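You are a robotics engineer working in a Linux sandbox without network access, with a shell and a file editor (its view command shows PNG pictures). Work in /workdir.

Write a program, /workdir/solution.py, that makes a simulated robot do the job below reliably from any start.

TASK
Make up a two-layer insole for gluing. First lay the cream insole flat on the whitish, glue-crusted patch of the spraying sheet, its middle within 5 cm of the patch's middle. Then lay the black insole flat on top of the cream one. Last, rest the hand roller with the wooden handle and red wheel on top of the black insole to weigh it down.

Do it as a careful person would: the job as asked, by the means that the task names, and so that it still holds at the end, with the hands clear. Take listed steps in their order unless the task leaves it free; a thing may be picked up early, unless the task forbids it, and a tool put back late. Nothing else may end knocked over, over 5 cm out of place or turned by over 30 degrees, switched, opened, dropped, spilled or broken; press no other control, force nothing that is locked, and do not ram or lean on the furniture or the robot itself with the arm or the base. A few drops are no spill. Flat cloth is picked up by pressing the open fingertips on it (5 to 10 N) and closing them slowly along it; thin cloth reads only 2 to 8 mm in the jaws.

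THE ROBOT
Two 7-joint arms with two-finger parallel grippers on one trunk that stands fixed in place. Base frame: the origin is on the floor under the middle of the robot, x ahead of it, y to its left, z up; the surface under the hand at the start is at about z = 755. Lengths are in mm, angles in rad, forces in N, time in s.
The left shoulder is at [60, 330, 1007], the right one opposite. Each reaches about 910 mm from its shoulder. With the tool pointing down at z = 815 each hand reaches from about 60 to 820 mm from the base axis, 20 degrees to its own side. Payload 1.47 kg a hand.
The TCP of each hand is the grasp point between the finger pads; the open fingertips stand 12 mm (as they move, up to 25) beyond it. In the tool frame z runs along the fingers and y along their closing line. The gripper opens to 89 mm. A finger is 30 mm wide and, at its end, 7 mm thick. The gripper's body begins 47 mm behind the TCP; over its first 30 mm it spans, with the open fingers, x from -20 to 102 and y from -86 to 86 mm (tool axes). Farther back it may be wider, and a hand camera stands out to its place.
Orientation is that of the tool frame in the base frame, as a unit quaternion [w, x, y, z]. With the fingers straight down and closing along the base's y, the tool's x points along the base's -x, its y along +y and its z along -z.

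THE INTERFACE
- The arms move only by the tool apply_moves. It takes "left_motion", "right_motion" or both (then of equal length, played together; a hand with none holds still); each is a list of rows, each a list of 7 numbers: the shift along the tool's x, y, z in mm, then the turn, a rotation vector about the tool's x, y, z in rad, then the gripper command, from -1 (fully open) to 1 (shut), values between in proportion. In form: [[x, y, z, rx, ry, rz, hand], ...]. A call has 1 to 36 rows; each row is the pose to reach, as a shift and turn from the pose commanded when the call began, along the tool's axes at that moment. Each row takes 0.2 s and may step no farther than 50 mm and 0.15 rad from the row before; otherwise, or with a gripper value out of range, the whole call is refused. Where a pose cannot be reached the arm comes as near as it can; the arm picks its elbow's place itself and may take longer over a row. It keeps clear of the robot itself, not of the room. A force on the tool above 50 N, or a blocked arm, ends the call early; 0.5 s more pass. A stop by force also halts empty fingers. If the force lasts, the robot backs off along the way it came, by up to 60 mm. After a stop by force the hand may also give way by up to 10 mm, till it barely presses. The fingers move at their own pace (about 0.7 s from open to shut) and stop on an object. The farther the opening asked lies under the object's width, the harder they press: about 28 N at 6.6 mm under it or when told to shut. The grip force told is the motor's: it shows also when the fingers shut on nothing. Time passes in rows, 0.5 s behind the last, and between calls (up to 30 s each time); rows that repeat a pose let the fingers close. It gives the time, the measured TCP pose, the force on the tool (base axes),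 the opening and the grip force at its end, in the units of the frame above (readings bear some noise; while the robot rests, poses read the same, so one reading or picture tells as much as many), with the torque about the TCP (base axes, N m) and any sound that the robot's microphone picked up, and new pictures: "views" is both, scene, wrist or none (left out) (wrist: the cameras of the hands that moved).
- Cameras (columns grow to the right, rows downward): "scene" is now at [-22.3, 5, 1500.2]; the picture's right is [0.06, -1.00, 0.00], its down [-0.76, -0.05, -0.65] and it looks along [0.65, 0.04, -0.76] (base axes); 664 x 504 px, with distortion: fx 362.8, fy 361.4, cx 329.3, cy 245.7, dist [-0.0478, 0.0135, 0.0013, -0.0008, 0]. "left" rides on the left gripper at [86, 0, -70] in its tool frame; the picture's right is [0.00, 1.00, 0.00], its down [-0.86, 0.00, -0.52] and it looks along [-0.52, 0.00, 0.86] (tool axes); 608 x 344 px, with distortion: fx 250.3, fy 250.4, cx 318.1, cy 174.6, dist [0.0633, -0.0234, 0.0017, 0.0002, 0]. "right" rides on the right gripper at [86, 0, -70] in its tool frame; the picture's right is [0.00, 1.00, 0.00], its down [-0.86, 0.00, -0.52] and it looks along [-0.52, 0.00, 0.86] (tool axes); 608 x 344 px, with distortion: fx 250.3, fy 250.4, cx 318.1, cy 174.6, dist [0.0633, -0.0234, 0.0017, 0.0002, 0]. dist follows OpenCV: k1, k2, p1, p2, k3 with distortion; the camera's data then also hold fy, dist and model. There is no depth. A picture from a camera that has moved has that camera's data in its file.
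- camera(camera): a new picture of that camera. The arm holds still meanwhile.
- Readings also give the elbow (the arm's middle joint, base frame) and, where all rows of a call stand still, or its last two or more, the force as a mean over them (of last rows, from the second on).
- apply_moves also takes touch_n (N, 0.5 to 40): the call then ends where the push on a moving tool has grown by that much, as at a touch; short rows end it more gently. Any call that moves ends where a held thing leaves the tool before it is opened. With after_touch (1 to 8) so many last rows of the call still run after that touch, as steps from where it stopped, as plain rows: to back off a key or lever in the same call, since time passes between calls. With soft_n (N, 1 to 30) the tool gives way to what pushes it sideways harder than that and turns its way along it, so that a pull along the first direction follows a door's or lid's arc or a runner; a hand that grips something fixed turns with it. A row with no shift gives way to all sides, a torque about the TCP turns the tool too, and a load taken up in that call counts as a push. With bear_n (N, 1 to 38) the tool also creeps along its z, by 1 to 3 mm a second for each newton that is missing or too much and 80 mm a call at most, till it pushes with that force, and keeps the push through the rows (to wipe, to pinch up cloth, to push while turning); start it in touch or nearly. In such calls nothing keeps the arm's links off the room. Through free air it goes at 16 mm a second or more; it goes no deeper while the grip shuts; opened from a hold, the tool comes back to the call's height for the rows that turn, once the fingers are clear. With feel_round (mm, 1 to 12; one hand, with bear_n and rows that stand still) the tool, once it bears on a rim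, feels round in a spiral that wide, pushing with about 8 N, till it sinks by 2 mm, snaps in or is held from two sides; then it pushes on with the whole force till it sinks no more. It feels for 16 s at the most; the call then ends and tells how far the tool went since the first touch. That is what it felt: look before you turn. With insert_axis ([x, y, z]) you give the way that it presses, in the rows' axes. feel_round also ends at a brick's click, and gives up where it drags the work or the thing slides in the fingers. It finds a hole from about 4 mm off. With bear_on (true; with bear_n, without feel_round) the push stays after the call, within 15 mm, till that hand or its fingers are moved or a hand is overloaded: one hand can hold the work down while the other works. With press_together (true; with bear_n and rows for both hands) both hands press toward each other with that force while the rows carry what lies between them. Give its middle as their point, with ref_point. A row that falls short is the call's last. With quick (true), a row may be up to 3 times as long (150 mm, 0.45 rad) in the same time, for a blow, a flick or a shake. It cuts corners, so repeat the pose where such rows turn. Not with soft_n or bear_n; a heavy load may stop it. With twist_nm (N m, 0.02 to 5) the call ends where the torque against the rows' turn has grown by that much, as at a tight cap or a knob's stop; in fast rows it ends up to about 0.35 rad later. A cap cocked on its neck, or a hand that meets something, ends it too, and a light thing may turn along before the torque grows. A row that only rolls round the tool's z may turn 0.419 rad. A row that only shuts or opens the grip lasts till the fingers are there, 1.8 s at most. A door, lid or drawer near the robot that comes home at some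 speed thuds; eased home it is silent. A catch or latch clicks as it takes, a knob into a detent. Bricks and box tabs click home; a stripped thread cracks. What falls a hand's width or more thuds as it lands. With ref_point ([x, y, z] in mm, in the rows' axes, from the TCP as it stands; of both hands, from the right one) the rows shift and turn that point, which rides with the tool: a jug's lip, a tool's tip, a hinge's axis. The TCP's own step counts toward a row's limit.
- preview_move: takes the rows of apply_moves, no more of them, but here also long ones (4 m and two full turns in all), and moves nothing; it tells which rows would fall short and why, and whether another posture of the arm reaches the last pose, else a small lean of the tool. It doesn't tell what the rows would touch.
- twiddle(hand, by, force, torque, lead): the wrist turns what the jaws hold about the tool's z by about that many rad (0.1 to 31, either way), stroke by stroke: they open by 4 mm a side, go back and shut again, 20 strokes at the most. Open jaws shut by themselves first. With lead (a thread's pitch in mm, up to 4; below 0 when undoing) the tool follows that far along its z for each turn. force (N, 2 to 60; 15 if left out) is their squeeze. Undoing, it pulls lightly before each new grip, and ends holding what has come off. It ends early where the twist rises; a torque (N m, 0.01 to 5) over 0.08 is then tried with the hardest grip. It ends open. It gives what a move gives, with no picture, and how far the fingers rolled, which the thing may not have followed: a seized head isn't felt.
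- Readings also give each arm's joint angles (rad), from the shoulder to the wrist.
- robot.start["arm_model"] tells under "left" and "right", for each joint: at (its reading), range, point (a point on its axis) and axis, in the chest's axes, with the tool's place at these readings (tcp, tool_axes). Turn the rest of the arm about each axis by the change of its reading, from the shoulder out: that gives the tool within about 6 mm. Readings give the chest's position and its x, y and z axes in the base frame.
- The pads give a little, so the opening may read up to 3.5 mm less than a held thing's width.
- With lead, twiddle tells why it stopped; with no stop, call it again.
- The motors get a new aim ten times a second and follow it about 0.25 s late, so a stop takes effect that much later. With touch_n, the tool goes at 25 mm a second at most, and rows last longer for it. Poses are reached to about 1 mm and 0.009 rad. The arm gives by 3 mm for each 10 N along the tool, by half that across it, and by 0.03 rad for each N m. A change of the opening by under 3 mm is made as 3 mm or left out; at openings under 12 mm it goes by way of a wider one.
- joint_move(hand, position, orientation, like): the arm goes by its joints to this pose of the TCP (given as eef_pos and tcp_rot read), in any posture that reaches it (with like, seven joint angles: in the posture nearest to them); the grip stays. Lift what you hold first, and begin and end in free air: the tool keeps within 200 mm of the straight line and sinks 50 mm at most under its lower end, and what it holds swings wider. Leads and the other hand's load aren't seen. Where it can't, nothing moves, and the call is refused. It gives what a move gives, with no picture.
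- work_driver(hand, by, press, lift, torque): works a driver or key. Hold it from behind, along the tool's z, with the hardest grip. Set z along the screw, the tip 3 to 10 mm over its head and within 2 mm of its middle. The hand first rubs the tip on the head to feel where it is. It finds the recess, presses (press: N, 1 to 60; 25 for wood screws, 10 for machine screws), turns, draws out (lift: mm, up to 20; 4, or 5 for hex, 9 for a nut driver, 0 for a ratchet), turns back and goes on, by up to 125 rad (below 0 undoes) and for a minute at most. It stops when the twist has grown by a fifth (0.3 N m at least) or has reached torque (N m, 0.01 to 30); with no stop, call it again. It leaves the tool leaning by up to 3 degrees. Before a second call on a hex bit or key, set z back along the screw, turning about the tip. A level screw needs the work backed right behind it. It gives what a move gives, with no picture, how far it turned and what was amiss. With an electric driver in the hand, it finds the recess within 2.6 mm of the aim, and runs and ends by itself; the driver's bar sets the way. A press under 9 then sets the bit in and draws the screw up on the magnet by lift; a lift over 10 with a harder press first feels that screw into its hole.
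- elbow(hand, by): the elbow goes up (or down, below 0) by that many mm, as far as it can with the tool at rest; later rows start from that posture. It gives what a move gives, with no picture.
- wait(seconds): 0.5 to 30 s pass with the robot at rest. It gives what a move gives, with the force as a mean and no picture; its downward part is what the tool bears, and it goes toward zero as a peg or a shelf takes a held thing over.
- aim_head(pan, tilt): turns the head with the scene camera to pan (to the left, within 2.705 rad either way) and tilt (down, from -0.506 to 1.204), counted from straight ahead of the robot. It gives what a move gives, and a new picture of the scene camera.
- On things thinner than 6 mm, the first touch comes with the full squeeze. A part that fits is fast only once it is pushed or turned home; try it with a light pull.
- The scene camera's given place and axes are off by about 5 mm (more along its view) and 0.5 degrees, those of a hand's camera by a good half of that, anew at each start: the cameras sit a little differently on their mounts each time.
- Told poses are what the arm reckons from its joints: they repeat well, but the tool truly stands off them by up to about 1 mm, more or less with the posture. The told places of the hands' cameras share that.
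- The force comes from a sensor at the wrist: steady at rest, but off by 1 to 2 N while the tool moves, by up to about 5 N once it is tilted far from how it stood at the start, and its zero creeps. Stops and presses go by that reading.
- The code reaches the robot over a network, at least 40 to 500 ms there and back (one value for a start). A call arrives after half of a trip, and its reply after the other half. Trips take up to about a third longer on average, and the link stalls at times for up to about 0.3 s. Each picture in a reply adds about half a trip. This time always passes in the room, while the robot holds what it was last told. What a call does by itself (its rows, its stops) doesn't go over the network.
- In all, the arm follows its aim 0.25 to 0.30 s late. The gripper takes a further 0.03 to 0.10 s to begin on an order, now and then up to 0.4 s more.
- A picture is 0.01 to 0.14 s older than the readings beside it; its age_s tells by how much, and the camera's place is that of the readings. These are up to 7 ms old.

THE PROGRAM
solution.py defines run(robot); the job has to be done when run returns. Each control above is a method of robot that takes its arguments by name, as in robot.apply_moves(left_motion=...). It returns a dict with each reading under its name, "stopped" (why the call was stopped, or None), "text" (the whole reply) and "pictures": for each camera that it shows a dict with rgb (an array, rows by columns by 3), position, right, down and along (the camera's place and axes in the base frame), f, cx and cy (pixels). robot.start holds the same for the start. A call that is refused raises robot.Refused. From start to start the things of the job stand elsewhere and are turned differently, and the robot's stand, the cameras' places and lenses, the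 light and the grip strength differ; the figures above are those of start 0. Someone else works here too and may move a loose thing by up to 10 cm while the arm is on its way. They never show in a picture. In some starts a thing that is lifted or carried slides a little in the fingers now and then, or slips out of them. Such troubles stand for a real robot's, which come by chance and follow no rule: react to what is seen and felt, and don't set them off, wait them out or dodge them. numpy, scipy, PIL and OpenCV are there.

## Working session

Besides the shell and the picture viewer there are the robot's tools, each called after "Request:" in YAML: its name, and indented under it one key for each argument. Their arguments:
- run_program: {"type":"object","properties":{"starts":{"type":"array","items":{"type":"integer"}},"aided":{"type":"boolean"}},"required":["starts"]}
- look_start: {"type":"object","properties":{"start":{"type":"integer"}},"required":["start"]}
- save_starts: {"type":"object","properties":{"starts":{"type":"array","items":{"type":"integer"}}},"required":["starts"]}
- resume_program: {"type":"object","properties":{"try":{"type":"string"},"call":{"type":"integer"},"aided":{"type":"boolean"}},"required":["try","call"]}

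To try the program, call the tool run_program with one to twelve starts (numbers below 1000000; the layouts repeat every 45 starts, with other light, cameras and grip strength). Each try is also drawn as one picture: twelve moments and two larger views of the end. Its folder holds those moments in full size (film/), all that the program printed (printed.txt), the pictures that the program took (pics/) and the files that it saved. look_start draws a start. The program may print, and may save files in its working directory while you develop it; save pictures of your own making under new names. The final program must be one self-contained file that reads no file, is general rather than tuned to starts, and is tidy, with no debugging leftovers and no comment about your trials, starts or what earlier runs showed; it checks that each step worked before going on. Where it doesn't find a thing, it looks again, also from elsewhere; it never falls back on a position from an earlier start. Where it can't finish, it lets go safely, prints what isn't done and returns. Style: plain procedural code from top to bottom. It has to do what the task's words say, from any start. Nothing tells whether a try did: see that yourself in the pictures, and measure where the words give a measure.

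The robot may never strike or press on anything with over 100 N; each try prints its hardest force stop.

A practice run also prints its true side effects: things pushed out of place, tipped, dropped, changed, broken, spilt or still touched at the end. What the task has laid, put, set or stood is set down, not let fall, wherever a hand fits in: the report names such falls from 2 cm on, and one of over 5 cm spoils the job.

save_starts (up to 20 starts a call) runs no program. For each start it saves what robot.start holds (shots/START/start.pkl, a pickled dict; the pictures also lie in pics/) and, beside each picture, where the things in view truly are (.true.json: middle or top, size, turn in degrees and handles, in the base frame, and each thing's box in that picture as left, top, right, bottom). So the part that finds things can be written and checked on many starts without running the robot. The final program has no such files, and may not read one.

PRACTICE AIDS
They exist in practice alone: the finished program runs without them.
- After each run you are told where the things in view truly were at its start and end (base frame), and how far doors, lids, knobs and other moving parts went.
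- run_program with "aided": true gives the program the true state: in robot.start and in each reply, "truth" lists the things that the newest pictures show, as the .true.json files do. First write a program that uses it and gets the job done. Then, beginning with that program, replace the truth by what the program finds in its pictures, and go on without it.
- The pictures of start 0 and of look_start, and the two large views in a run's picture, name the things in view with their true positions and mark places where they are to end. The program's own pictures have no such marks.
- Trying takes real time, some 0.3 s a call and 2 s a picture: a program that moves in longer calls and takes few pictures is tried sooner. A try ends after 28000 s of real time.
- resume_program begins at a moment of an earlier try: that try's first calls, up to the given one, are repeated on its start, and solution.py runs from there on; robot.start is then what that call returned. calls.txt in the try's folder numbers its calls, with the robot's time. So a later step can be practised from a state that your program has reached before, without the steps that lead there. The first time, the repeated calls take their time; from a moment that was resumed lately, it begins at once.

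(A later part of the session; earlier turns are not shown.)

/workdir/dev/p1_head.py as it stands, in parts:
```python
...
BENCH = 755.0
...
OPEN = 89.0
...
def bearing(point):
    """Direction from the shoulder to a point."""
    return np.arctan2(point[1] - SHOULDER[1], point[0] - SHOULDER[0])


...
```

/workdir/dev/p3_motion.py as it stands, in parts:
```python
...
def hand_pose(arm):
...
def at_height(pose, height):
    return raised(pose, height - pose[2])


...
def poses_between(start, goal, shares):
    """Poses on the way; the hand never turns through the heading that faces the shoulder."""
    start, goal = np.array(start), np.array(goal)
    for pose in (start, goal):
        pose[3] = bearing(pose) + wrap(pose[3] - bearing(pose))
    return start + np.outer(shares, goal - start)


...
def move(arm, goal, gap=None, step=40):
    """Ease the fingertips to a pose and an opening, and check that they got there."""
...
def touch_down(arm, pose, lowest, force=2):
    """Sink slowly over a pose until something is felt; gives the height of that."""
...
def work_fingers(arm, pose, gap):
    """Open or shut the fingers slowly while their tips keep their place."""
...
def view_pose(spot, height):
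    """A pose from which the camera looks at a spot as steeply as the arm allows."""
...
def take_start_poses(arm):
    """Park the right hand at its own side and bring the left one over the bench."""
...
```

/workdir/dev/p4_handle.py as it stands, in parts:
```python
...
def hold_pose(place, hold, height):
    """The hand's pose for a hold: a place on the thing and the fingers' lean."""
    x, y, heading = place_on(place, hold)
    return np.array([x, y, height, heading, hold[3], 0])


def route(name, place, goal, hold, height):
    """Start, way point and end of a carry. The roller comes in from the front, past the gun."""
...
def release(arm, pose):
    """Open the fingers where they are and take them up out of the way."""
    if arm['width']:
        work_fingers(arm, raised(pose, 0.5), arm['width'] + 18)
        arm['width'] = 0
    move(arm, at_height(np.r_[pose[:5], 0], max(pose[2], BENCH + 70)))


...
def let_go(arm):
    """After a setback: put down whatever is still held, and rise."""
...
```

Request:
run_program:
  starts: [7,15,0]
  aided: true

```text
start 7: the program ran to its end; ended at 365 s after 178 calls; force stops 0; side effects: none; picture: runs/009_start7/film.png
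truly, at the start (base frame, mm): medium foam insole middle [696.0, 326.0, 755.0], turned -179.0 degrees; spraying sheet top [785.0, 135.0, 755.0], turned -90.0 degrees; large black foam insole middle [631.0, 524.0, 758.0], turned -34.0 degrees; hand roller middle [409.0, 150.0, 763.0], turned 109.0 degrees; glue flow knob middle [527.0, 39.0, 765.0], turned to 360.0 degrees (shut 0.0, open 360.0); spray width knob middle [527.0, 62.0, 765.0], turned to 180.0 degrees (shut 0.0, open 180.0); glue spray gun middle [618.0, 22.0, 771.0], turned 21.0 degrees; spray gun trigger middle [624.0, 24.0, 771.0], turned to -0.0 degrees (shut 0.0, open 16.0); roller wheel middle [384.0, 223.0, 769.0], turned to -0.0 degrees (shut 0.0, open 360.0); crumpled film scrap middle [718.0, -109.0, 755.0]; rubber band middle [784.0, -28.0, 756.0], turned -75.0 degrees; rubber band middle [827.0, -31.0, 756.0], turned -75.0 degrees
truly, at the end (base frame, mm): medium foam insole middle [696.0, 326.0, 755.0], turned -179.0 degrees; spraying sheet top [785.0, 135.0, 755.0], turned -90.0 degrees; large black foam insole middle [631.0, 524.0, 758.0], turned -34.0 degrees; hand roller middle [359.0, 176.0, 763.0], turned -23.0 degrees; roller wheel middle [430.0, 146.0, 769.0], turned to 120.9 degrees (shut 0.0, open 360.0); spray width knob middle [527.0, 62.0, 765.0], turned to 180.0 degrees (shut 0.0, open 180.0); glue flow knob middle [528.0, 39.0, 765.0], turned to 360.0 degrees (shut 0.0, open 360.0); glue spray gun middle [618.0, 22.0, 771.0], turned 21.0 degrees; spray gun trigger middle [624.0, 24.0, 771.0], turned to -0.0 degrees (shut 0.0, open 16.0); blue air hose middle [590.0, -499.0, 797.0]; rubber band middle [784.0, -28.0, 756.0], turned -75.0 degrees
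truly, parts that move: glue flow knob turns from 0 (shut) to 360 (open) degrees: 360 at the start, 360 to 360 on the way, 360 at the end; spray width knob turns from 0 (shut) to 180 (open) degrees: 180 at the start, 180 to 180 on the way, 180 at the end; spray gun trigger turns from 0 (shut) to 16 (open) degrees: -0 at the start, -0 to -0 on the way, -0 at the end; roller wheel turns from 0 (shut) to 360 (open) degrees: -0 at the start, -0.9 to 120.9 on the way, 120.9 at the end

GRIP 62 0.5 47 to butt closed:t0 z-4 g58.1/23 up:t0 z-4 g58.1/24 far:t4 z-5 g58.1/24 wait:t3 z-5 g58.1/24 back:t4 z-5 g58.1/23
GRIP 62 0.5 0 to butt closed:t2 z-4 g58.1/23 up:t2 z-4 g58.1/23 far:t3 z-3 g58.1/23 wait:t3 z-4 g58.1/23 back:t2 z-4 g58.1/23
GRIP 32 0.5 0 to butt closed:t3 z-4 g20.0/22 up:t3 z-4 g20.0/22 far:t2 z-5 g20.0/22 wait:t3 z-5 g20.0/22 SETBACK stopped in row 6 (left hand): the held thing left the tool; the commanded pose is now the measured one
GRIP 68 0.5 0 to butt closed:t0 z-3 g58.3/24 up:t0 z-3 g58.3/24 far:t0 z-4 g58.3/23 wait:t0 z-4 g58.3/23 back:t1 z-3 g58.3/23
GRIP 28 0.5 0 to butt closed:t3 z-4 g21.3/24 up:t3 z-5 g21.3/24 far:t3 z-4 g21.3/23 wait:t3 z-5 g21.3/23 back:t5 z-7 g21.3/23
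GRIP 62 0.5 0 to wheel closed:t0 z-4 g58.9/24 up:t0 z-4 g58.9/24 far:t0 z-5 g58.9/24 wait:t0 z-5 g58.9/24 back:t0 z-5 g58.9/24
GRIP 30 0.5 0 to wheel closed:t0 z-5 g18.1/18 up:t0 z-5 g18.1/18 far:t1 z-6 g18.1/18 wait:t1 z-6 g18.1/18 back:t1 z-6 g18.1/19
GRIP 68 0.5 0 to wheel closed:t0 z-4 g58.3/24 up:t0 z-4 g58.3/23 far:t0 z-4 g58.3/24 wait:t0 z-4 g58.3/24 back:t1 z-6 g58.3/24

start 15: the program ran to its end; ended at 295 s after 142 calls; force stops 0; side effects: none; picture: runs/009_start15/film.png
truly, at the start (base frame, mm): medium foam insole middle [696.0, 276.0, 755.0], turned -179.0 degrees; spraying sheet top [785.0, 85.0, 755.0], turned -90.0 degrees; large black foam insole middle [636.0, 515.0, 758.0], turned 4.0 degrees; hand roller middle [353.0, 185.0, 763.0], turned 167.0 degrees; spray width knob middle [527.0, 12.0, 765.0], turned to 180.0 degrees (shut 0.0, open 180.0); glue flow knob middle [527.0, -11.0, 765.0], turned to 360.0 degrees (shut 0.0, open 360.0); glue spray gun middle [618.0, -27.0, 771.0], turned 21.0 degrees; spray gun trigger middle [624.0, -26.0, 771.0], turned to -0.0 degrees (shut 0.0, open 16.0); roller wheel middle [278.0, 203.0, 769.0], turned to -0.0 degrees (shut 0.0, open 360.0); rubber band middle [784.0, -78.0, 756.0], turned -75.0 degrees
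truly, at the end (base frame, mm): medium foam insole middle [696.0, 276.0, 755.0], turned -179.0 degrees; spraying sheet top [785.0, 85.0, 755.0], turned -90.0 degrees; large black foam insole middle [636.0, 515.0, 758.0], turned 4.0 degrees; hand roller middle [358.0, 177.0, 763.0], turned -22.0 degrees; roller wheel middle [429.0, 147.0, 769.0], turned to 23.0 degrees (shut 0.0, open 360.0); spray width knob middle [527.0, 12.0, 765.0], turned to 180.0 degrees (shut 0.0, open 180.0); glue flow knob middle [527.0, -11.0, 765.0], turned to 360.0 degrees (shut 0.0, open 360.0); glue spray gun middle [618.0, -27.0, 771.0], turned 21.0 degrees; spray gun trigger middle [624.0, -26.0, 771.0], turned to -0.0 degrees (shut 0.0, open 16.0); blue air hose middle [591.0, -549.0, 797.0]; blue crate lid middle [658.0, -395.0, 757.0], turned -90.0 degrees
truly, parts that move: spray width knob turns from 0 (shut) to 180 (open) degrees: 180 at the start, 180 to 180 on the way, 180 at the end; glue flow knob turns from 0 (shut) to 360 (open) degrees: 360 at the start, 360 to 360 on the way, 360 at the end; spray gun trigger turns from 0 (shut) to 16 (open) degrees: -0 at the start, -0 to -0 on the way, -0 at the end; roller wheel turns from 0 (shut) to 360 (open) degrees: -0 at the start, -6.3 to 24.3 on the way, 23 at the end

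GRIP 62 0.5 47 to butt SETBACK the hand fell short of its pose
GRIP 62 0.5 0 to butt SETBACK the hand fell short of its pose
GRIP 32 0.5 0 to butt closed:t0 z-4 g18.9/28 up:t0 z-3 g18.9/28 far:t0 z-4 g18.9/28 wait:t0 z-4 g18.9/28 back:t0 z-4 g18.9/28
GRIP 68 0.5 0 to butt closed:t2 z-3 g58.5/27 up:t2 z-4 g58.5/27 far:t2 z-3 g58.5/27 wait:t2 z-3 g58.5/27 back:t1 z-3 g58.5/27
GRIP 28 0.5 0 to butt closed:t3 z-4 g21.1/27 up:t3 z-4 g21.1/27 far:t3 z-4 g21.1/27 wait:t3 z-4 g21.1/27 back:t4 z-5 g21.1/27
GRIP 62 0.5 0 to wheel closed:t0 z-4 g58.8/28 up:t0 z-4 g58.8/27 far:t0 z-5 g58.8/27 wait:t0 z-4 g58.8/27 back:t0 z-5 g58.8/27
GRIP 30 0.5 0 to wheel SETBACK stopped in row 9 (left hand): the held thing left the tool; the commanded pose is now the measured one
GRIP 68 0.5 0 to wheel closed:t0 z-4 g58.5/27 up:t0 z-5 g58.5/27 far:t0 z-5 g58.5/26 wait:t1 z-6 g58.5/26 back:t1 z-6 g58.5/27

start 0: the program ran to its end; ended at 186 s after 88 calls; force stops 0; side effects: none; picture: runs/009_start0/film.png
truly, at the start (base frame, mm): medium foam insole middle [696.0, 276.0, 755.0], turned -179.0 degrees; spraying sheet top [785.0, 85.0, 755.0], turned -90.0 degrees; large black foam insole middle [714.0, 439.0, 758.0], turned 90.0 degrees; hand roller middle [401.0, 247.0, 763.0], turned -145.0 degrees; glue spray gun middle [618.0, -28.0, 771.0], turned 21.0 degrees; glue flow knob middle [527.0, -11.0, 765.0], turned to 360.0 degrees (shut 0.0, open 360.0); spray width knob middle [527.0, 12.0, 765.0], turned to 180.0 degrees (shut 0.0, open 180.0); spray gun trigger middle [624.0, -26.0, 771.0], turned to -0.0 degrees (shut 0.0, open 16.0); roller wheel middle [337.0, 203.0, 769.0], turned to -0.0 degrees (shut 0.0, open 360.0); crumpled film scrap middle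 [718.0, -159.0, 755.0]; rubber band middle [784.0, -78.0, 756.0], turned -75.0 degrees; rubber band middle [827.0, -81.0, 756.0], turned -75.0 degrees; yellow glue hose middle [769.0, -356.0, 901.0]
truly, at the end (base frame, mm): medium foam insole middle [696.0, 276.0, 755.0], turned -179.0 degrees; spraying sheet top [785.0, 85.0, 755.0], turned -90.0 degrees; large black foam insole middle [714.0, 439.0, 758.0], turned 90.0 degrees; hand roller middle [553.0, 132.0, 768.0], turned 166.0 degrees; roller wheel middle [478.0, 152.0, 769.0], turned to -10.4 degrees (shut 0.0, open 360.0); spray width knob middle [527.0, 12.0, 765.0], turned to 180.0 degrees (shut 0.0, open 180.0); glue flow knob middle [527.0, -11.0, 765.0], turned to 360.0 degrees (shut 0.0, open 360.0); glue spray gun middle [618.0, -28.0, 771.0], turned 21.0 degrees; spray gun trigger middle [624.0, -26.0, 771.0], turned to -0.0 degrees (shut 0.0, open 16.0); crumpled film scrap middle [718.0, -159.0, 755.0]; blue air hose middle [591.0, -549.0, 797.0]
truly, parts that move: glue flow knob turns from 0 (shut) to 360 (open) degrees: 360 at the start, 360 to 360 on the way, 360 at the end; spray width knob turns from 0 (shut) to 180 (open) degrees: 180 at the start, 180 to 180 on the way, 180 at the end; spray gun trigger turns from 0 (shut) to 16 (open) degrees: -0 at the start, -0 to -0 on the way, -0 at the end; roller wheel turns from 0 (shut) to 360 (open) degrees: -0 at the start, -10.4 to 16.9 on the way, -10.4 at the end

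GRIP 62 0.5 47 to butt closed:t0 z-4 g58.0/27 up:t1 z-7 g58.0/28 SETBACK stopped in row 12 (left hand): the held thing left the tool; the commanded pose is now the measured one
GRIP 62 0.5 0 to butt closed:t0 z-4 g58.0/27 up:t0 z-4 g58.0/27 far:t1 z-5 g58.0/27 wait:t1 z-5 g58.0/27 back:t2 z-10 g58.0/26
GRIP 32 0.5 0 to butt closed:t3 z-5 g19.1/28 SETBACK stopped in row 3 (left hand): the held thing left the tool; the commanded pose is now the measured one
GRIP 68 0.5 0 to butt closed:t3 z-5 g58.3/27 up:t3 z-5 g58.3/28 SETBACK stopped in row 9 (left hand): the held thing left the tool; the commanded pose is now the measured one
GRIP 28 0.5 0 to butt closed:t4 z-12 g18.0/28 SETBACK stopped in row 3 (left hand): the held thing left the tool; the commanded pose is now the measured one
GRIP 62 0.5 0 to wheel
GRIP 30 0.5 0 to wheel
GRIP 68 0.5 0 to wheel
```

```bash
cd /workdir; sed -n 68,82p runs/008_start7/calls.txt | cut -c1-160; cd dev; cat > e7.py <<'E'
def run(robot):
    arm={'robot':robot,'reply':robot.start,'gap':47,'width':59}
    def sh(tag):
        r=robot.camera(camera='left'); o=f'{tag} {np.round(hand_pose(arm),2)}'
        for t in r.get('truth',[]):
            if t['name'].startswith(('hand r','large')): o+=f" | {t['centre']} y{t['yaw']} t{t['tilt']} {t['foot_top_z']}"
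        print(o)
    sh('start')
    goal=np.array([790.5,151.0,2.91]); hold=(62,0,np.pi,0.5)
    s,v,e=route('roller',np.array([412.7,148.5,1.89]),goal,hold,774)
    if hand_pose(arm)[2]<765: move(arm,s,step=25); sh('up')
    move(arm,v,step=25); sh('via')
    for p in poses_between(v,e,(0.2,0.4,0.6,1)): move(arm,p,step=25); sh('on')
E
cat p1_head.py p2_vision.py p3_motion.py p4_handle.py e7.py > ../solution.py
```

```text
68 159.3 s apply_moves
69 160.5 s apply_moves
70 161.8 s apply_moves
71 162.0 s camera
72 165.6 s apply_moves
73 166.9 s apply_moves
74 171.4 s apply_moves
75 175.7 s apply_moves
76 176.8 s apply_moves
77 179.6 s apply_moves
78 179.8 s camera
79 182.8 s apply_moves
80 184.3 s apply_moves
81 186.3 s apply_moves
82 186.4 s camera
```

Request:
resume_program:
  try: "008_start7"
  call: 74
  aided: true

```text
start 7: the program ran to its end; ended at 182 s after 11 calls; force stops 0; side effects: hand roller is still touched; picture: runs/010_start7/film.png
truly, at the start (base frame, mm): medium foam insole middle [696.0, 326.0, 755.0], turned -179.0 degrees; spraying sheet top [785.0, 135.0, 755.0], turned -90.0 degrees; large black foam insole middle [631.0, 524.0, 758.0], turned -34.0 degrees; hand roller middle [409.0, 150.0, 763.0], turned 109.0 degrees; glue flow knob middle [527.0, 39.0, 765.0], turned to 360.0 degrees (shut 0.0, open 360.0); spray width knob middle [527.0, 62.0, 765.0], turned to 180.0 degrees (shut 0.0, open 180.0); glue spray gun middle [618.0, 22.0, 771.0], turned 21.0 degrees; spray gun trigger middle [624.0, 24.0, 771.0], turned to -0.0 degrees (shut 0.0, open 16.0); roller wheel middle [384.0, 223.0, 769.0], turned to -0.0 degrees (shut 0.0, open 360.0); crumpled film scrap middle [718.0, -109.0, 755.0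]; rubber band middle [784.0, -28.0, 756.0], turned -75.0 degrees; rubber band middle [827.0, -31.0, 756.0], turned -75.0 degrees
truly, at the end (base frame, mm): medium foam insole middle [843.0, 133.0, 756.0], turned 171.0 degrees; spraying sheet top [785.0, 135.0, 755.0], turned -90.0 degrees; large black foam insole middle [879.0, 126.0, 759.0], turned 175.0 degrees; hand roller middle [788.0, 152.0, 779.0], turned 167.0 degrees; roller wheel middle [714.0, 171.0, 791.0], turned to 0.9 degrees (shut 0.0, open 360.0); spray gun trigger middle [624.0, 24.0, 771.0], turned to -0.0 degrees (shut 0.0, open 16.0); glue spray gun middle [618.0, 22.0, 771.0], turned 21.0 degrees; rubber band middle [784.0, -28.0, 756.0], turned -75.0 degrees; rubber band middle [827.0, -31.0, 756.0], turned -75.0 degrees; spray width knob middle [527.0, 62.0, 765.0], turned to 180.0 degrees (shut 0.0, open 180.0); glue flow knob middle [527.0, 39.0, 765.0], turned to 360.0 degrees (shut 0.0, open 360.0); blue air hose middle [591.0, -499.0, 797.0]; dusty bag of rags middle [1085.0, 9.0, 794.0], turned -98.0 degrees; small bottle middle [1122.0, 184.0, 813.0], turned -90.0 degrees; spray can middle [1121.0, 133.0, 835.0], turned -102.0 degrees; lid middle [1122.0, 184.0, 866.0], turned -90.0 degrees
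truly, parts that move: glue flow knob turns from 0 (shut) to 360 (open) degrees: 360 at the start, 360 to 360 on the way, 360 at the end; spray width knob turns from 0 (shut) to 180 (open) degrees: 180 at the start, 180 to 180 on the way, 180 at the end; spray gun trigger turns from 0 (shut) to 16 (open) degrees: -0 at the start, -0 to -0 on the way, -0 at the end; roller wheel turns from 0 (shut) to 360 (open) degrees: -0 at the start, -0 to 1.2 on the way, 0.9 at the end
start [ 4.7759e+02  2.2699e+02  7.7378e+02 -2.3000e-01  5.0000e-01 -1.0000e-02] | [770.0, 156.0, 759.0] y171.0 t0 [758.0, 761.0] | [534.0, 213.0, 776.0] y166.0 t7 [752.0, 800.0]
via [ 4.7844e+02  2.2765e+02  7.7427e+02 -2.3000e-01  5.0000e-01  0.0000e+00] | [770.0, 156.0, 759.0] y171.0 t0 [758.0, 761.0] | [535.0, 213.0, 776.0] y166.0 t7 [753.0, 800.0]
on [ 5.2798e+02  2.1613e+02  7.7406e+02 -2.3000e-01  5.0000e-01  0.0000e+00] | [788.0, 151.0, 759.0] y171.0 t0 [758.0, 761.0] | [585.0, 202.0, 777.0] y166.0 t6 [755.0, 799.0]
on [ 5.7880e+02  2.0197e+02  7.7366e+02 -2.3000e-01  5.0000e-01 -1.0000e-02] | [830.0, 140.0, 759.0] y175.0 t0 [758.0, 761.0] | [636.0, 188.0, 778.0] y166.0 t5 [756.0, 799.0]
on [ 6.2857e+02  1.9006e+02  7.7367e+02 -2.3000e-01  5.0000e-01  0.0000e+00] | [877.0, 127.0, 759.0] y175.0 t0 [758.0, 761.0] | [686.0, 176.0, 778.0] y166.0 t5 [758.0, 799.0]
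on [ 7.3077e+02  1.6626e+02  7.7417e+02 -2.3000e-01  5.0000e-01  0.0000e+00] | [879.0, 126.0, 759.0] y175.0 t0 [758.0, 761.0] | [788.0, 152.0, 779.0] y167.0 t5 [759.0, 799.0]
```

```bash
cd /workdir/dev; cat > e8.py <<'E'
def truth_of(arm,name):
    r=arm['robot'].camera(camera='left')
    for t in r.get('truth',[]):
        if t['name'].startswith(name): return t
def tp(t): return np.r_[t['centre'][:2],np.radians(t['yaw'])]
def tilt(arm):
    r=arm['robot'].camera(camera='left'); T={t['name']:t for t in r['truth']}
    return np.degrees(np.arcsin((T['roller wheel']['centre'][2]-T['hand roller']['centre'][2])/77.7))-4.4
def test(arm,s,lean,way,end=None):
        c=tp(truth_of(arm,'hand roller'))
        hold=(s,0,np.pi*way,lean)
        move(arm,hold_pose(c,hold,BENCH+70),82); c=tp(truth_of(arm,'hand roller'))
        pose=hold_pose(c,hold,BENCH+70); move(arm,pose); move(arm,at_height(pose,BENCH+6))
        h=touch_down(arm,pose,735); pose=at_height(pose,h+4); move(arm,pose)
        arm['width']=59 if s>45 else 17
        work_fingers(arm,pose,0)
        move(arm,at_height(pose,BENCH+40),step=25)
        if end is None:
            move(arm,at_height(pose,BENCH+40)+(40,-40,0,0.6,0,0),step=25)
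            end=at_height(pose,BENCH+40)
        move(arm,end,step=25)
        r=arm['reply']; print(f' s{s}:{tilt(arm):.0f}(g{r["left_finger_gap"]:.0f}/{r["left_grip_force"]:.0f})',end='')
        end[2]=touch_down(arm,end,735,3); arm['width']=64; release(arm,end)
def run(robot):
    arm={'robot':robot,'reply':robot.start,'gap':OPEN,'width':0}
    take_start_poses(arm)
    move(arm,view_pose(np.array([400.,200]),300),OPEN)
    c=tp(truth_of(arm,'hand roller'))
    way=int(np.cos(c[2]-bearing(c))<0)
    test(arm,68,0.1,way,np.r_[420 if way else 500,170,BENCH+40,-0.4,0.1,0])
    for lean in (0.5,0.2):
        print('\nlean',lean,'to butt' if way else 'to wheel')
        for s in (54,58,62,66,70,74,80,14,20,26,32):
            try: test(arm,s,lean,way)
            except Setback as e:
                print(f' s{s}:X',str(e)[-70:-45],end=''); let_go(arm)
E
cat p1_head.py p2_vision.py p3_motion.py p4_handle.py e8.py > ../solution.py
```

```text
(no output)
```

Request:
run_program:
  starts: [7,1,15,16]
  aided: true

```text
start 7: the program ran to its end; ended at 820 s after 348 calls; force stops 0; side effects: none; picture: runs/011_start7/film.png
truly, at the start (base frame, mm): medium foam insole middle [696.0, 326.0, 755.0], turned -179.0 degrees; spraying sheet top [785.0, 135.0, 755.0], turned -90.0 degrees; large black foam insole middle [631.0, 524.0, 758.0], turned -34.0 degrees; hand roller middle [409.0, 150.0, 763.0], turned 109.0 degrees; glue flow knob middle [527.0, 39.0, 765.0], turned to 360.0 degrees (shut 0.0, open 360.0); spray width knob middle [527.0, 62.0, 765.0], turned to 180.0 degrees (shut 0.0, open 180.0); glue spray gun middle [618.0, 22.0, 771.0], turned 21.0 degrees; spray gun trigger middle [624.0, 24.0, 771.0], turned to -0.0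 degrees (shut 0.0, open 16.0); roller wheel middle [384.0, 223.0, 769.0], turned to -0.0 degrees (shut 0.0, open 360.0); crumpled film scrap middle [718.0, -109.0, 755.0]; rubber band middle [784.0, -28.0, 756.0], turned -75.0 degrees; rubber band middle [827.0, -31.0, 756.0], turned -75.0 degrees
truly, at the end (base frame, mm): medium foam insole middle [696.0, 326.0, 755.0], turned -179.0 degrees; spraying sheet top [785.0, 135.0, 755.0], turned -90.0 degrees; large black foam insole middle [631.0, 524.0, 758.0], turned -34.0 degrees; hand roller middle [499.0, 140.0, 768.0], turned 163.0 degrees; roller wheel middle [425.0, 163.0, 769.0], turned to 68.6 degrees (shut 0.0, open 360.0); spray width knob middle [527.0, 61.0, 765.0], turned to 180.0 degrees (shut 0.0, open 180.0); glue flow knob middle [528.0, 39.0, 765.0], turned to 360.0 degrees (shut 0.0, open 360.0); glue spray gun middle [618.0, 22.0, 771.0], turned 21.0 degrees; spray gun trigger middle [625.0, 24.0, 771.0], turned to -0.0 degrees (shut 0.0, open 16.0); rubber band middle [784.0, -28.0, 756.0], turned -75.0 degrees; blue air hose middle [591.0, -499.0, 797.0]
truly, parts that move: glue flow knob turns from 0 (shut) to 360 (open) degrees: 360 at the start, 360 to 360 on the way, 360 at the end; spray width knob turns from 0 (shut) to 180 (open) degrees: 180 at the start, 180 to 180 on the way, 180 at the end; spray gun trigger turns from 0 (shut) to 16 (open) degrees: -0 at the start, -0 to -0 on the way, -0 at the end; roller wheel turns from 0 (shut) to 360 (open) degrees: -0 at the start, -149.5 to 75.8 on the way, 68.6 at the end
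 s68:0(g58/23)
lean 0.5 to butt
 s54:-2(g58/23) s58:-1(g58/24) s62:-4(g58/23) s66:-4(g58/24) s70:-3(g58/23) s74:-3(g58/24) s80:-3(g58/24) s14:-30(g24/22) s20:-33(g23/19) s26:-4(g22/23) s32:-4(g20/23)
lean 0.2 to butt
 s54:-4(g57/23) s58:11(g58/23) s62:-3(g58/24) s66:-4(g58/23) s70:-3(g58/23) s74:-4(g58/24) s80:-3(g58/23) s14:-27(g26/23) s20:-30(g25/23) s26:-5(g23/24) s32:-4(g22/23)

start 1: the program ran to its end; ended at 770 s after 337 calls; force stops 0; side effects: none; picture: runs/011_start1/film.png
truly, at the start (base frame, mm): medium foam insole middle [696.0, 276.0, 755.0], turned -179.0 degrees; spraying sheet top [785.0, 85.0, 755.0], turned -90.0 degrees; large black foam insole middle [704.0, 602.0, 758.0], turned 56.0 degrees; hand roller middle [328.0, 232.0, 763.0], turned -5.0 degrees; spray width knob middle [527.0, 12.0, 765.0], turned to 180.0 degrees (shut 0.0, open 180.0); glue flow knob middle [527.0, -11.0, 765.0], turned to 360.0 degrees (shut 0.0, open 360.0); glue spray gun middle [618.0, -28.0, 771.0], turned 21.0 degrees; spray gun trigger middle [624.0, -26.0, 771.0], turned to -0.0 degrees (shut 0.0, open 16.0); roller wheel middle [405.0, 224.0, 769.0], turned to -0.0 degrees (shut 0.0, open 360.0); crumpled film scrap middle [718.0, -159.0, 755.0]; rubber band middle [784.0, -78.0, 756.0], turned -75.0 degrees; rubber band middle [827.0, -81.0, 756.0], turned -75.0 degrees
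truly, at the end (base frame, mm): medium foam insole middle [696.0, 276.0, 755.0], turned -179.0 degrees; spraying sheet top [785.0, 85.0, 755.0], turned -90.0 degrees; large black foam insole middle [704.0, 602.0, 758.0], turned 56.0 degrees; hand roller middle [530.0, 158.0, 768.0], turned -4.0 degrees; roller wheel middle [607.0, 152.0, 774.0], turned to 225.4 degrees (shut 0.0, open 360.0); spray width knob middle [527.0, 12.0, 765.0], turned to 180.0 degrees (shut 0.0, open 180.0); glue spray gun middle [618.0, -28.0, 771.0], turned 21.0 degrees; glue flow knob middle [527.0, -11.0, 765.0], turned to 360.0 degrees (shut 0.0, open 360.0); spray gun trigger middle [624.0, -26.0, 771.0], turned to -0.0 degrees (shut 0.0, open 16.0); blue air hose middle [591.0, -549.0, 797.0]; blue crate lid middle [658.0, -395.0, 757.0], turned -90.0 degrees
truly, parts that move: spray width knob turns from 0 (shut) to 180 (open) degrees: 180 at the start, 180 to 180 on the way, 180 at the end; glue flow knob turns from 0 (shut) to 360 (open) degrees: 360 at the start, 360 to 360 on the way, 360 at the end; spray gun trigger turns from 0 (shut) to 16 (open) degrees: -0 at the start, -0 to -0 on the way, -0 at the end; roller wheel turns from 0 (shut) to 360 (open) degrees: -0 at the start, -0 to 227 on the way, 225.4 at the end
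 s68:-1(g20/29)
lean 0.5 to wheel
 s54:6(g59/27) s58:2(g59/28) s62:2(g59/27) s66:X e held thing left the too s70:17(g58/27) s74:17(g58/27) s80:17(g58/26) s14:0(g20/28) s20:2(g18/28) s26:1(g17/17) s32:-1(g19/27)
lean 0.2 to wheel
 s54:17(g58/27) s58:18(g58/27) s62:17(g58/26) s66:17(g58/27) s70:17(g58/27) s74:17(g58/28) s80:X e held thing left the too s14:-1(g19/21) s20:-1(g18/28) s26:0(g18/28) s32:X e held thing left the too

start 15: the program ran to its end; ended at 857 s after 348 calls; force stops 0; side effects: none; picture: runs/011_start15/film.png
truly, at the start (base frame, mm): medium foam insole middle [696.0, 276.0, 755.0], turned -179.0 degrees; spraying sheet top [785.0, 85.0, 755.0], turned -90.0 degrees; large black foam insole middle [636.0, 515.0, 758.0], turned 4.0 degrees; hand roller middle [353.0, 185.0, 763.0], turned 167.0 degrees; spray width knob middle [527.0, 12.0, 765.0], turned to 180.0 degrees (shut 0.0, open 180.0); glue flow knob middle [527.0, -11.0, 765.0], turned to 360.0 degrees (shut 0.0, open 360.0); glue spray gun middle [618.0, -27.0, 771.0], turned 21.0 degrees; spray gun trigger middle [624.0, -26.0, 771.0], turned to -0.0 degrees (shut 0.0, open 16.0); roller wheel middle [278.0, 203.0, 769.0], turned to -0.0 degrees (shut 0.0, open 360.0); rubber band middle [784.0, -78.0, 756.0], turned -75.0 degrees
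truly, at the end (base frame, mm): medium foam insole middle [696.0, 276.0, 755.0], turned -179.0 degrees; spraying sheet top [785.0, 85.0, 755.0], turned -90.0 degrees; large black foam insole middle [636.0, 515.0, 758.0], turned 4.0 degrees; hand roller middle [500.0, 132.0, 768.0], turned 160.0 degrees; roller wheel middle [427.0, 159.0, 769.0], turned to 138.5 degrees (shut 0.0, open 360.0); spray width knob middle [527.0, 12.0, 765.0], turned to 180.0 degrees (shut 0.0, open 180.0); glue flow knob middle [527.0, -11.0, 765.0], turned to 360.0 degrees (shut 0.0, open 360.0); glue spray gun middle [618.0, -27.0, 771.0], turned 21.0 degrees; spray gun trigger middle [624.0, -26.0, 771.0], turned to -0.0 degrees (shut 0.0, open 16.0); blue air hose middle [591.0, -549.0, 797.0]; blue crate lid middle [658.0, -395.0, 757.0], turned -90.0 degrees
truly, parts that move: spray width knob turns from 0 (shut) to 180 (open) degrees: 180 at the start, 180 to 180 on the way, 180 at the end; glue flow knob turns from 0 (shut) to 360 (open) degrees: 360 at the start, 360 to 360 on the way, 360 at the end; spray gun trigger turns from 0 (shut) to 16 (open) degrees: -0 at the start, -0 to -0 on the way, -0 at the end; roller wheel turns from 0 (shut) to 360 (open) degrees: -0 at the start, -149.8 to 143.9 on the way, 138.5 at the end
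 s68:0(g58/27)
lean 0.5 to butt
 s54:-2(g58/27) s58:1(g58/27) s62:-3(g58/27) s66:-3(g58/27) s70:-4(g58/27) s74:-4(g58/27) s80:-4(g58/27) s14:-29(g24/26) s20:-33(g23/26) s26:-4(g22/27) s32:-4(g20/28)
lean 0.2 to butt
 s54:-4(g57/27) s58:-3(g58/27) s62:-2(g58/28) s66:-3(g58/27) s70:-3(g58/28) s74:-4(g58/27) s80:-3(g58/27) s14:-26(g26/27) s20:-28(g24/27) s26:-4(g23/28) s32:-4(g22/28)

start 16: the program ran to its end; ended at 837 s after 338 calls; force stops 0; side effects: none; picture: runs/011_start16/film.png
truly, at the start (base frame, mm): medium foam insole middle [696.0, 276.0, 755.0], turned -179.0 degrees; spraying sheet top [785.0, 85.0, 755.0], turned -90.0 degrees; large black foam insole middle [831.0, 453.0, 758.0], turned -71.0 degrees; hand roller middle [368.0, 160.0, 763.0], turned 26.0 degrees; glue flow knob middle [527.0, -11.0, 765.0], turned to 360.0 degrees (shut 0.0, open 360.0); spray width knob middle [527.0, 12.0, 765.0], turned to 180.0 degrees (shut 0.0, open 180.0); glue spray gun middle [618.0, -27.0, 771.0], turned 21.0 degrees; spray gun trigger middle [624.0, -26.0, 771.0], turned to -0.0 degrees (shut 0.0, open 16.0); roller wheel middle [438.0, 193.0, 769.0], turned to -0.0 degrees (shut 0.0, open 360.0); crumpled film scrap middle [718.0, -159.0, 755.0]; rubber band middle [784.0, -78.0, 756.0], turned -75.0 degrees; rubber band middle [827.0, -81.0, 756.0], turned -75.0 degrees; yellow glue hose middle [769.0, -356.0, 901.0]
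truly, at the end (base frame, mm): medium foam insole middle [696.0, 276.0, 755.0], turned -179.0 degrees; spraying sheet top [785.0, 85.0, 755.0], turned -90.0 degrees; large black foam insole middle [831.0, 453.0, 758.0], turned -71.0 degrees; hand roller middle [478.0, 191.0, 765.0], turned -11.0 degrees; roller wheel middle [554.0, 175.0, 774.0], turned to 92.5 degrees (shut 0.0, open 360.0); spray width knob middle [527.0, 12.0, 765.0], turned to 180.0 degrees (shut 0.0, open 180.0); glue flow knob middle [527.0, -11.0, 765.0], turned to 360.0 degrees (shut 0.0, open 360.0); glue spray gun middle [618.0, -28.0, 771.0], turned 21.0 degrees; spray gun trigger middle [624.0, -26.0, 771.0], turned to -0.0 degrees (shut 0.0, open 16.0); blue air hose middle [591.0, -549.0, 797.0]; crumpled film scrap middle [718.0, -159.0, 755.0]
truly, parts that move: glue flow knob turns from 0 (shut) to 360 (open) degrees: 360 at the start, 360 to 360 on the way, 360 at the end; spray width knob turns from 0 (shut) to 180 (open) degrees: 180 at the start, 180 to 180 on the way, 180 at the end; spray gun trigger turns from 0 (shut) to 16 (open) degrees: -0 at the start, -0 to -0 on the way, -0 at the end; roller wheel turns from 0 (shut) to 360 (open) degrees: -0 at the start, -1.5 to 92.5 on the way, 92.5 at the end
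 s68:17(g58/20)
lean 0.5 to wheel
 s54:6(g59/20) s58:2(g59/21) s62:2(g59/21) s66:3(g58/21) s70:17(g58/20) s74:17(g58/20) s80:18(g58/20) s14:-12(g20/20) s20:1(g19/20) s26:2(g19/21) s32:X e held thing left the too
lean 0.2 to wheel
 s54:X e held thing left the too s58:17(g58/21) s62:17(g58/21) s66:17(g58/20) s70:17(g58/20) s74:17(g58/20) s80:17(g44/21) s14:-2(g19/19) s20:2(g18/22) s26:X e held thing left the too s32:20(g58/20)
```

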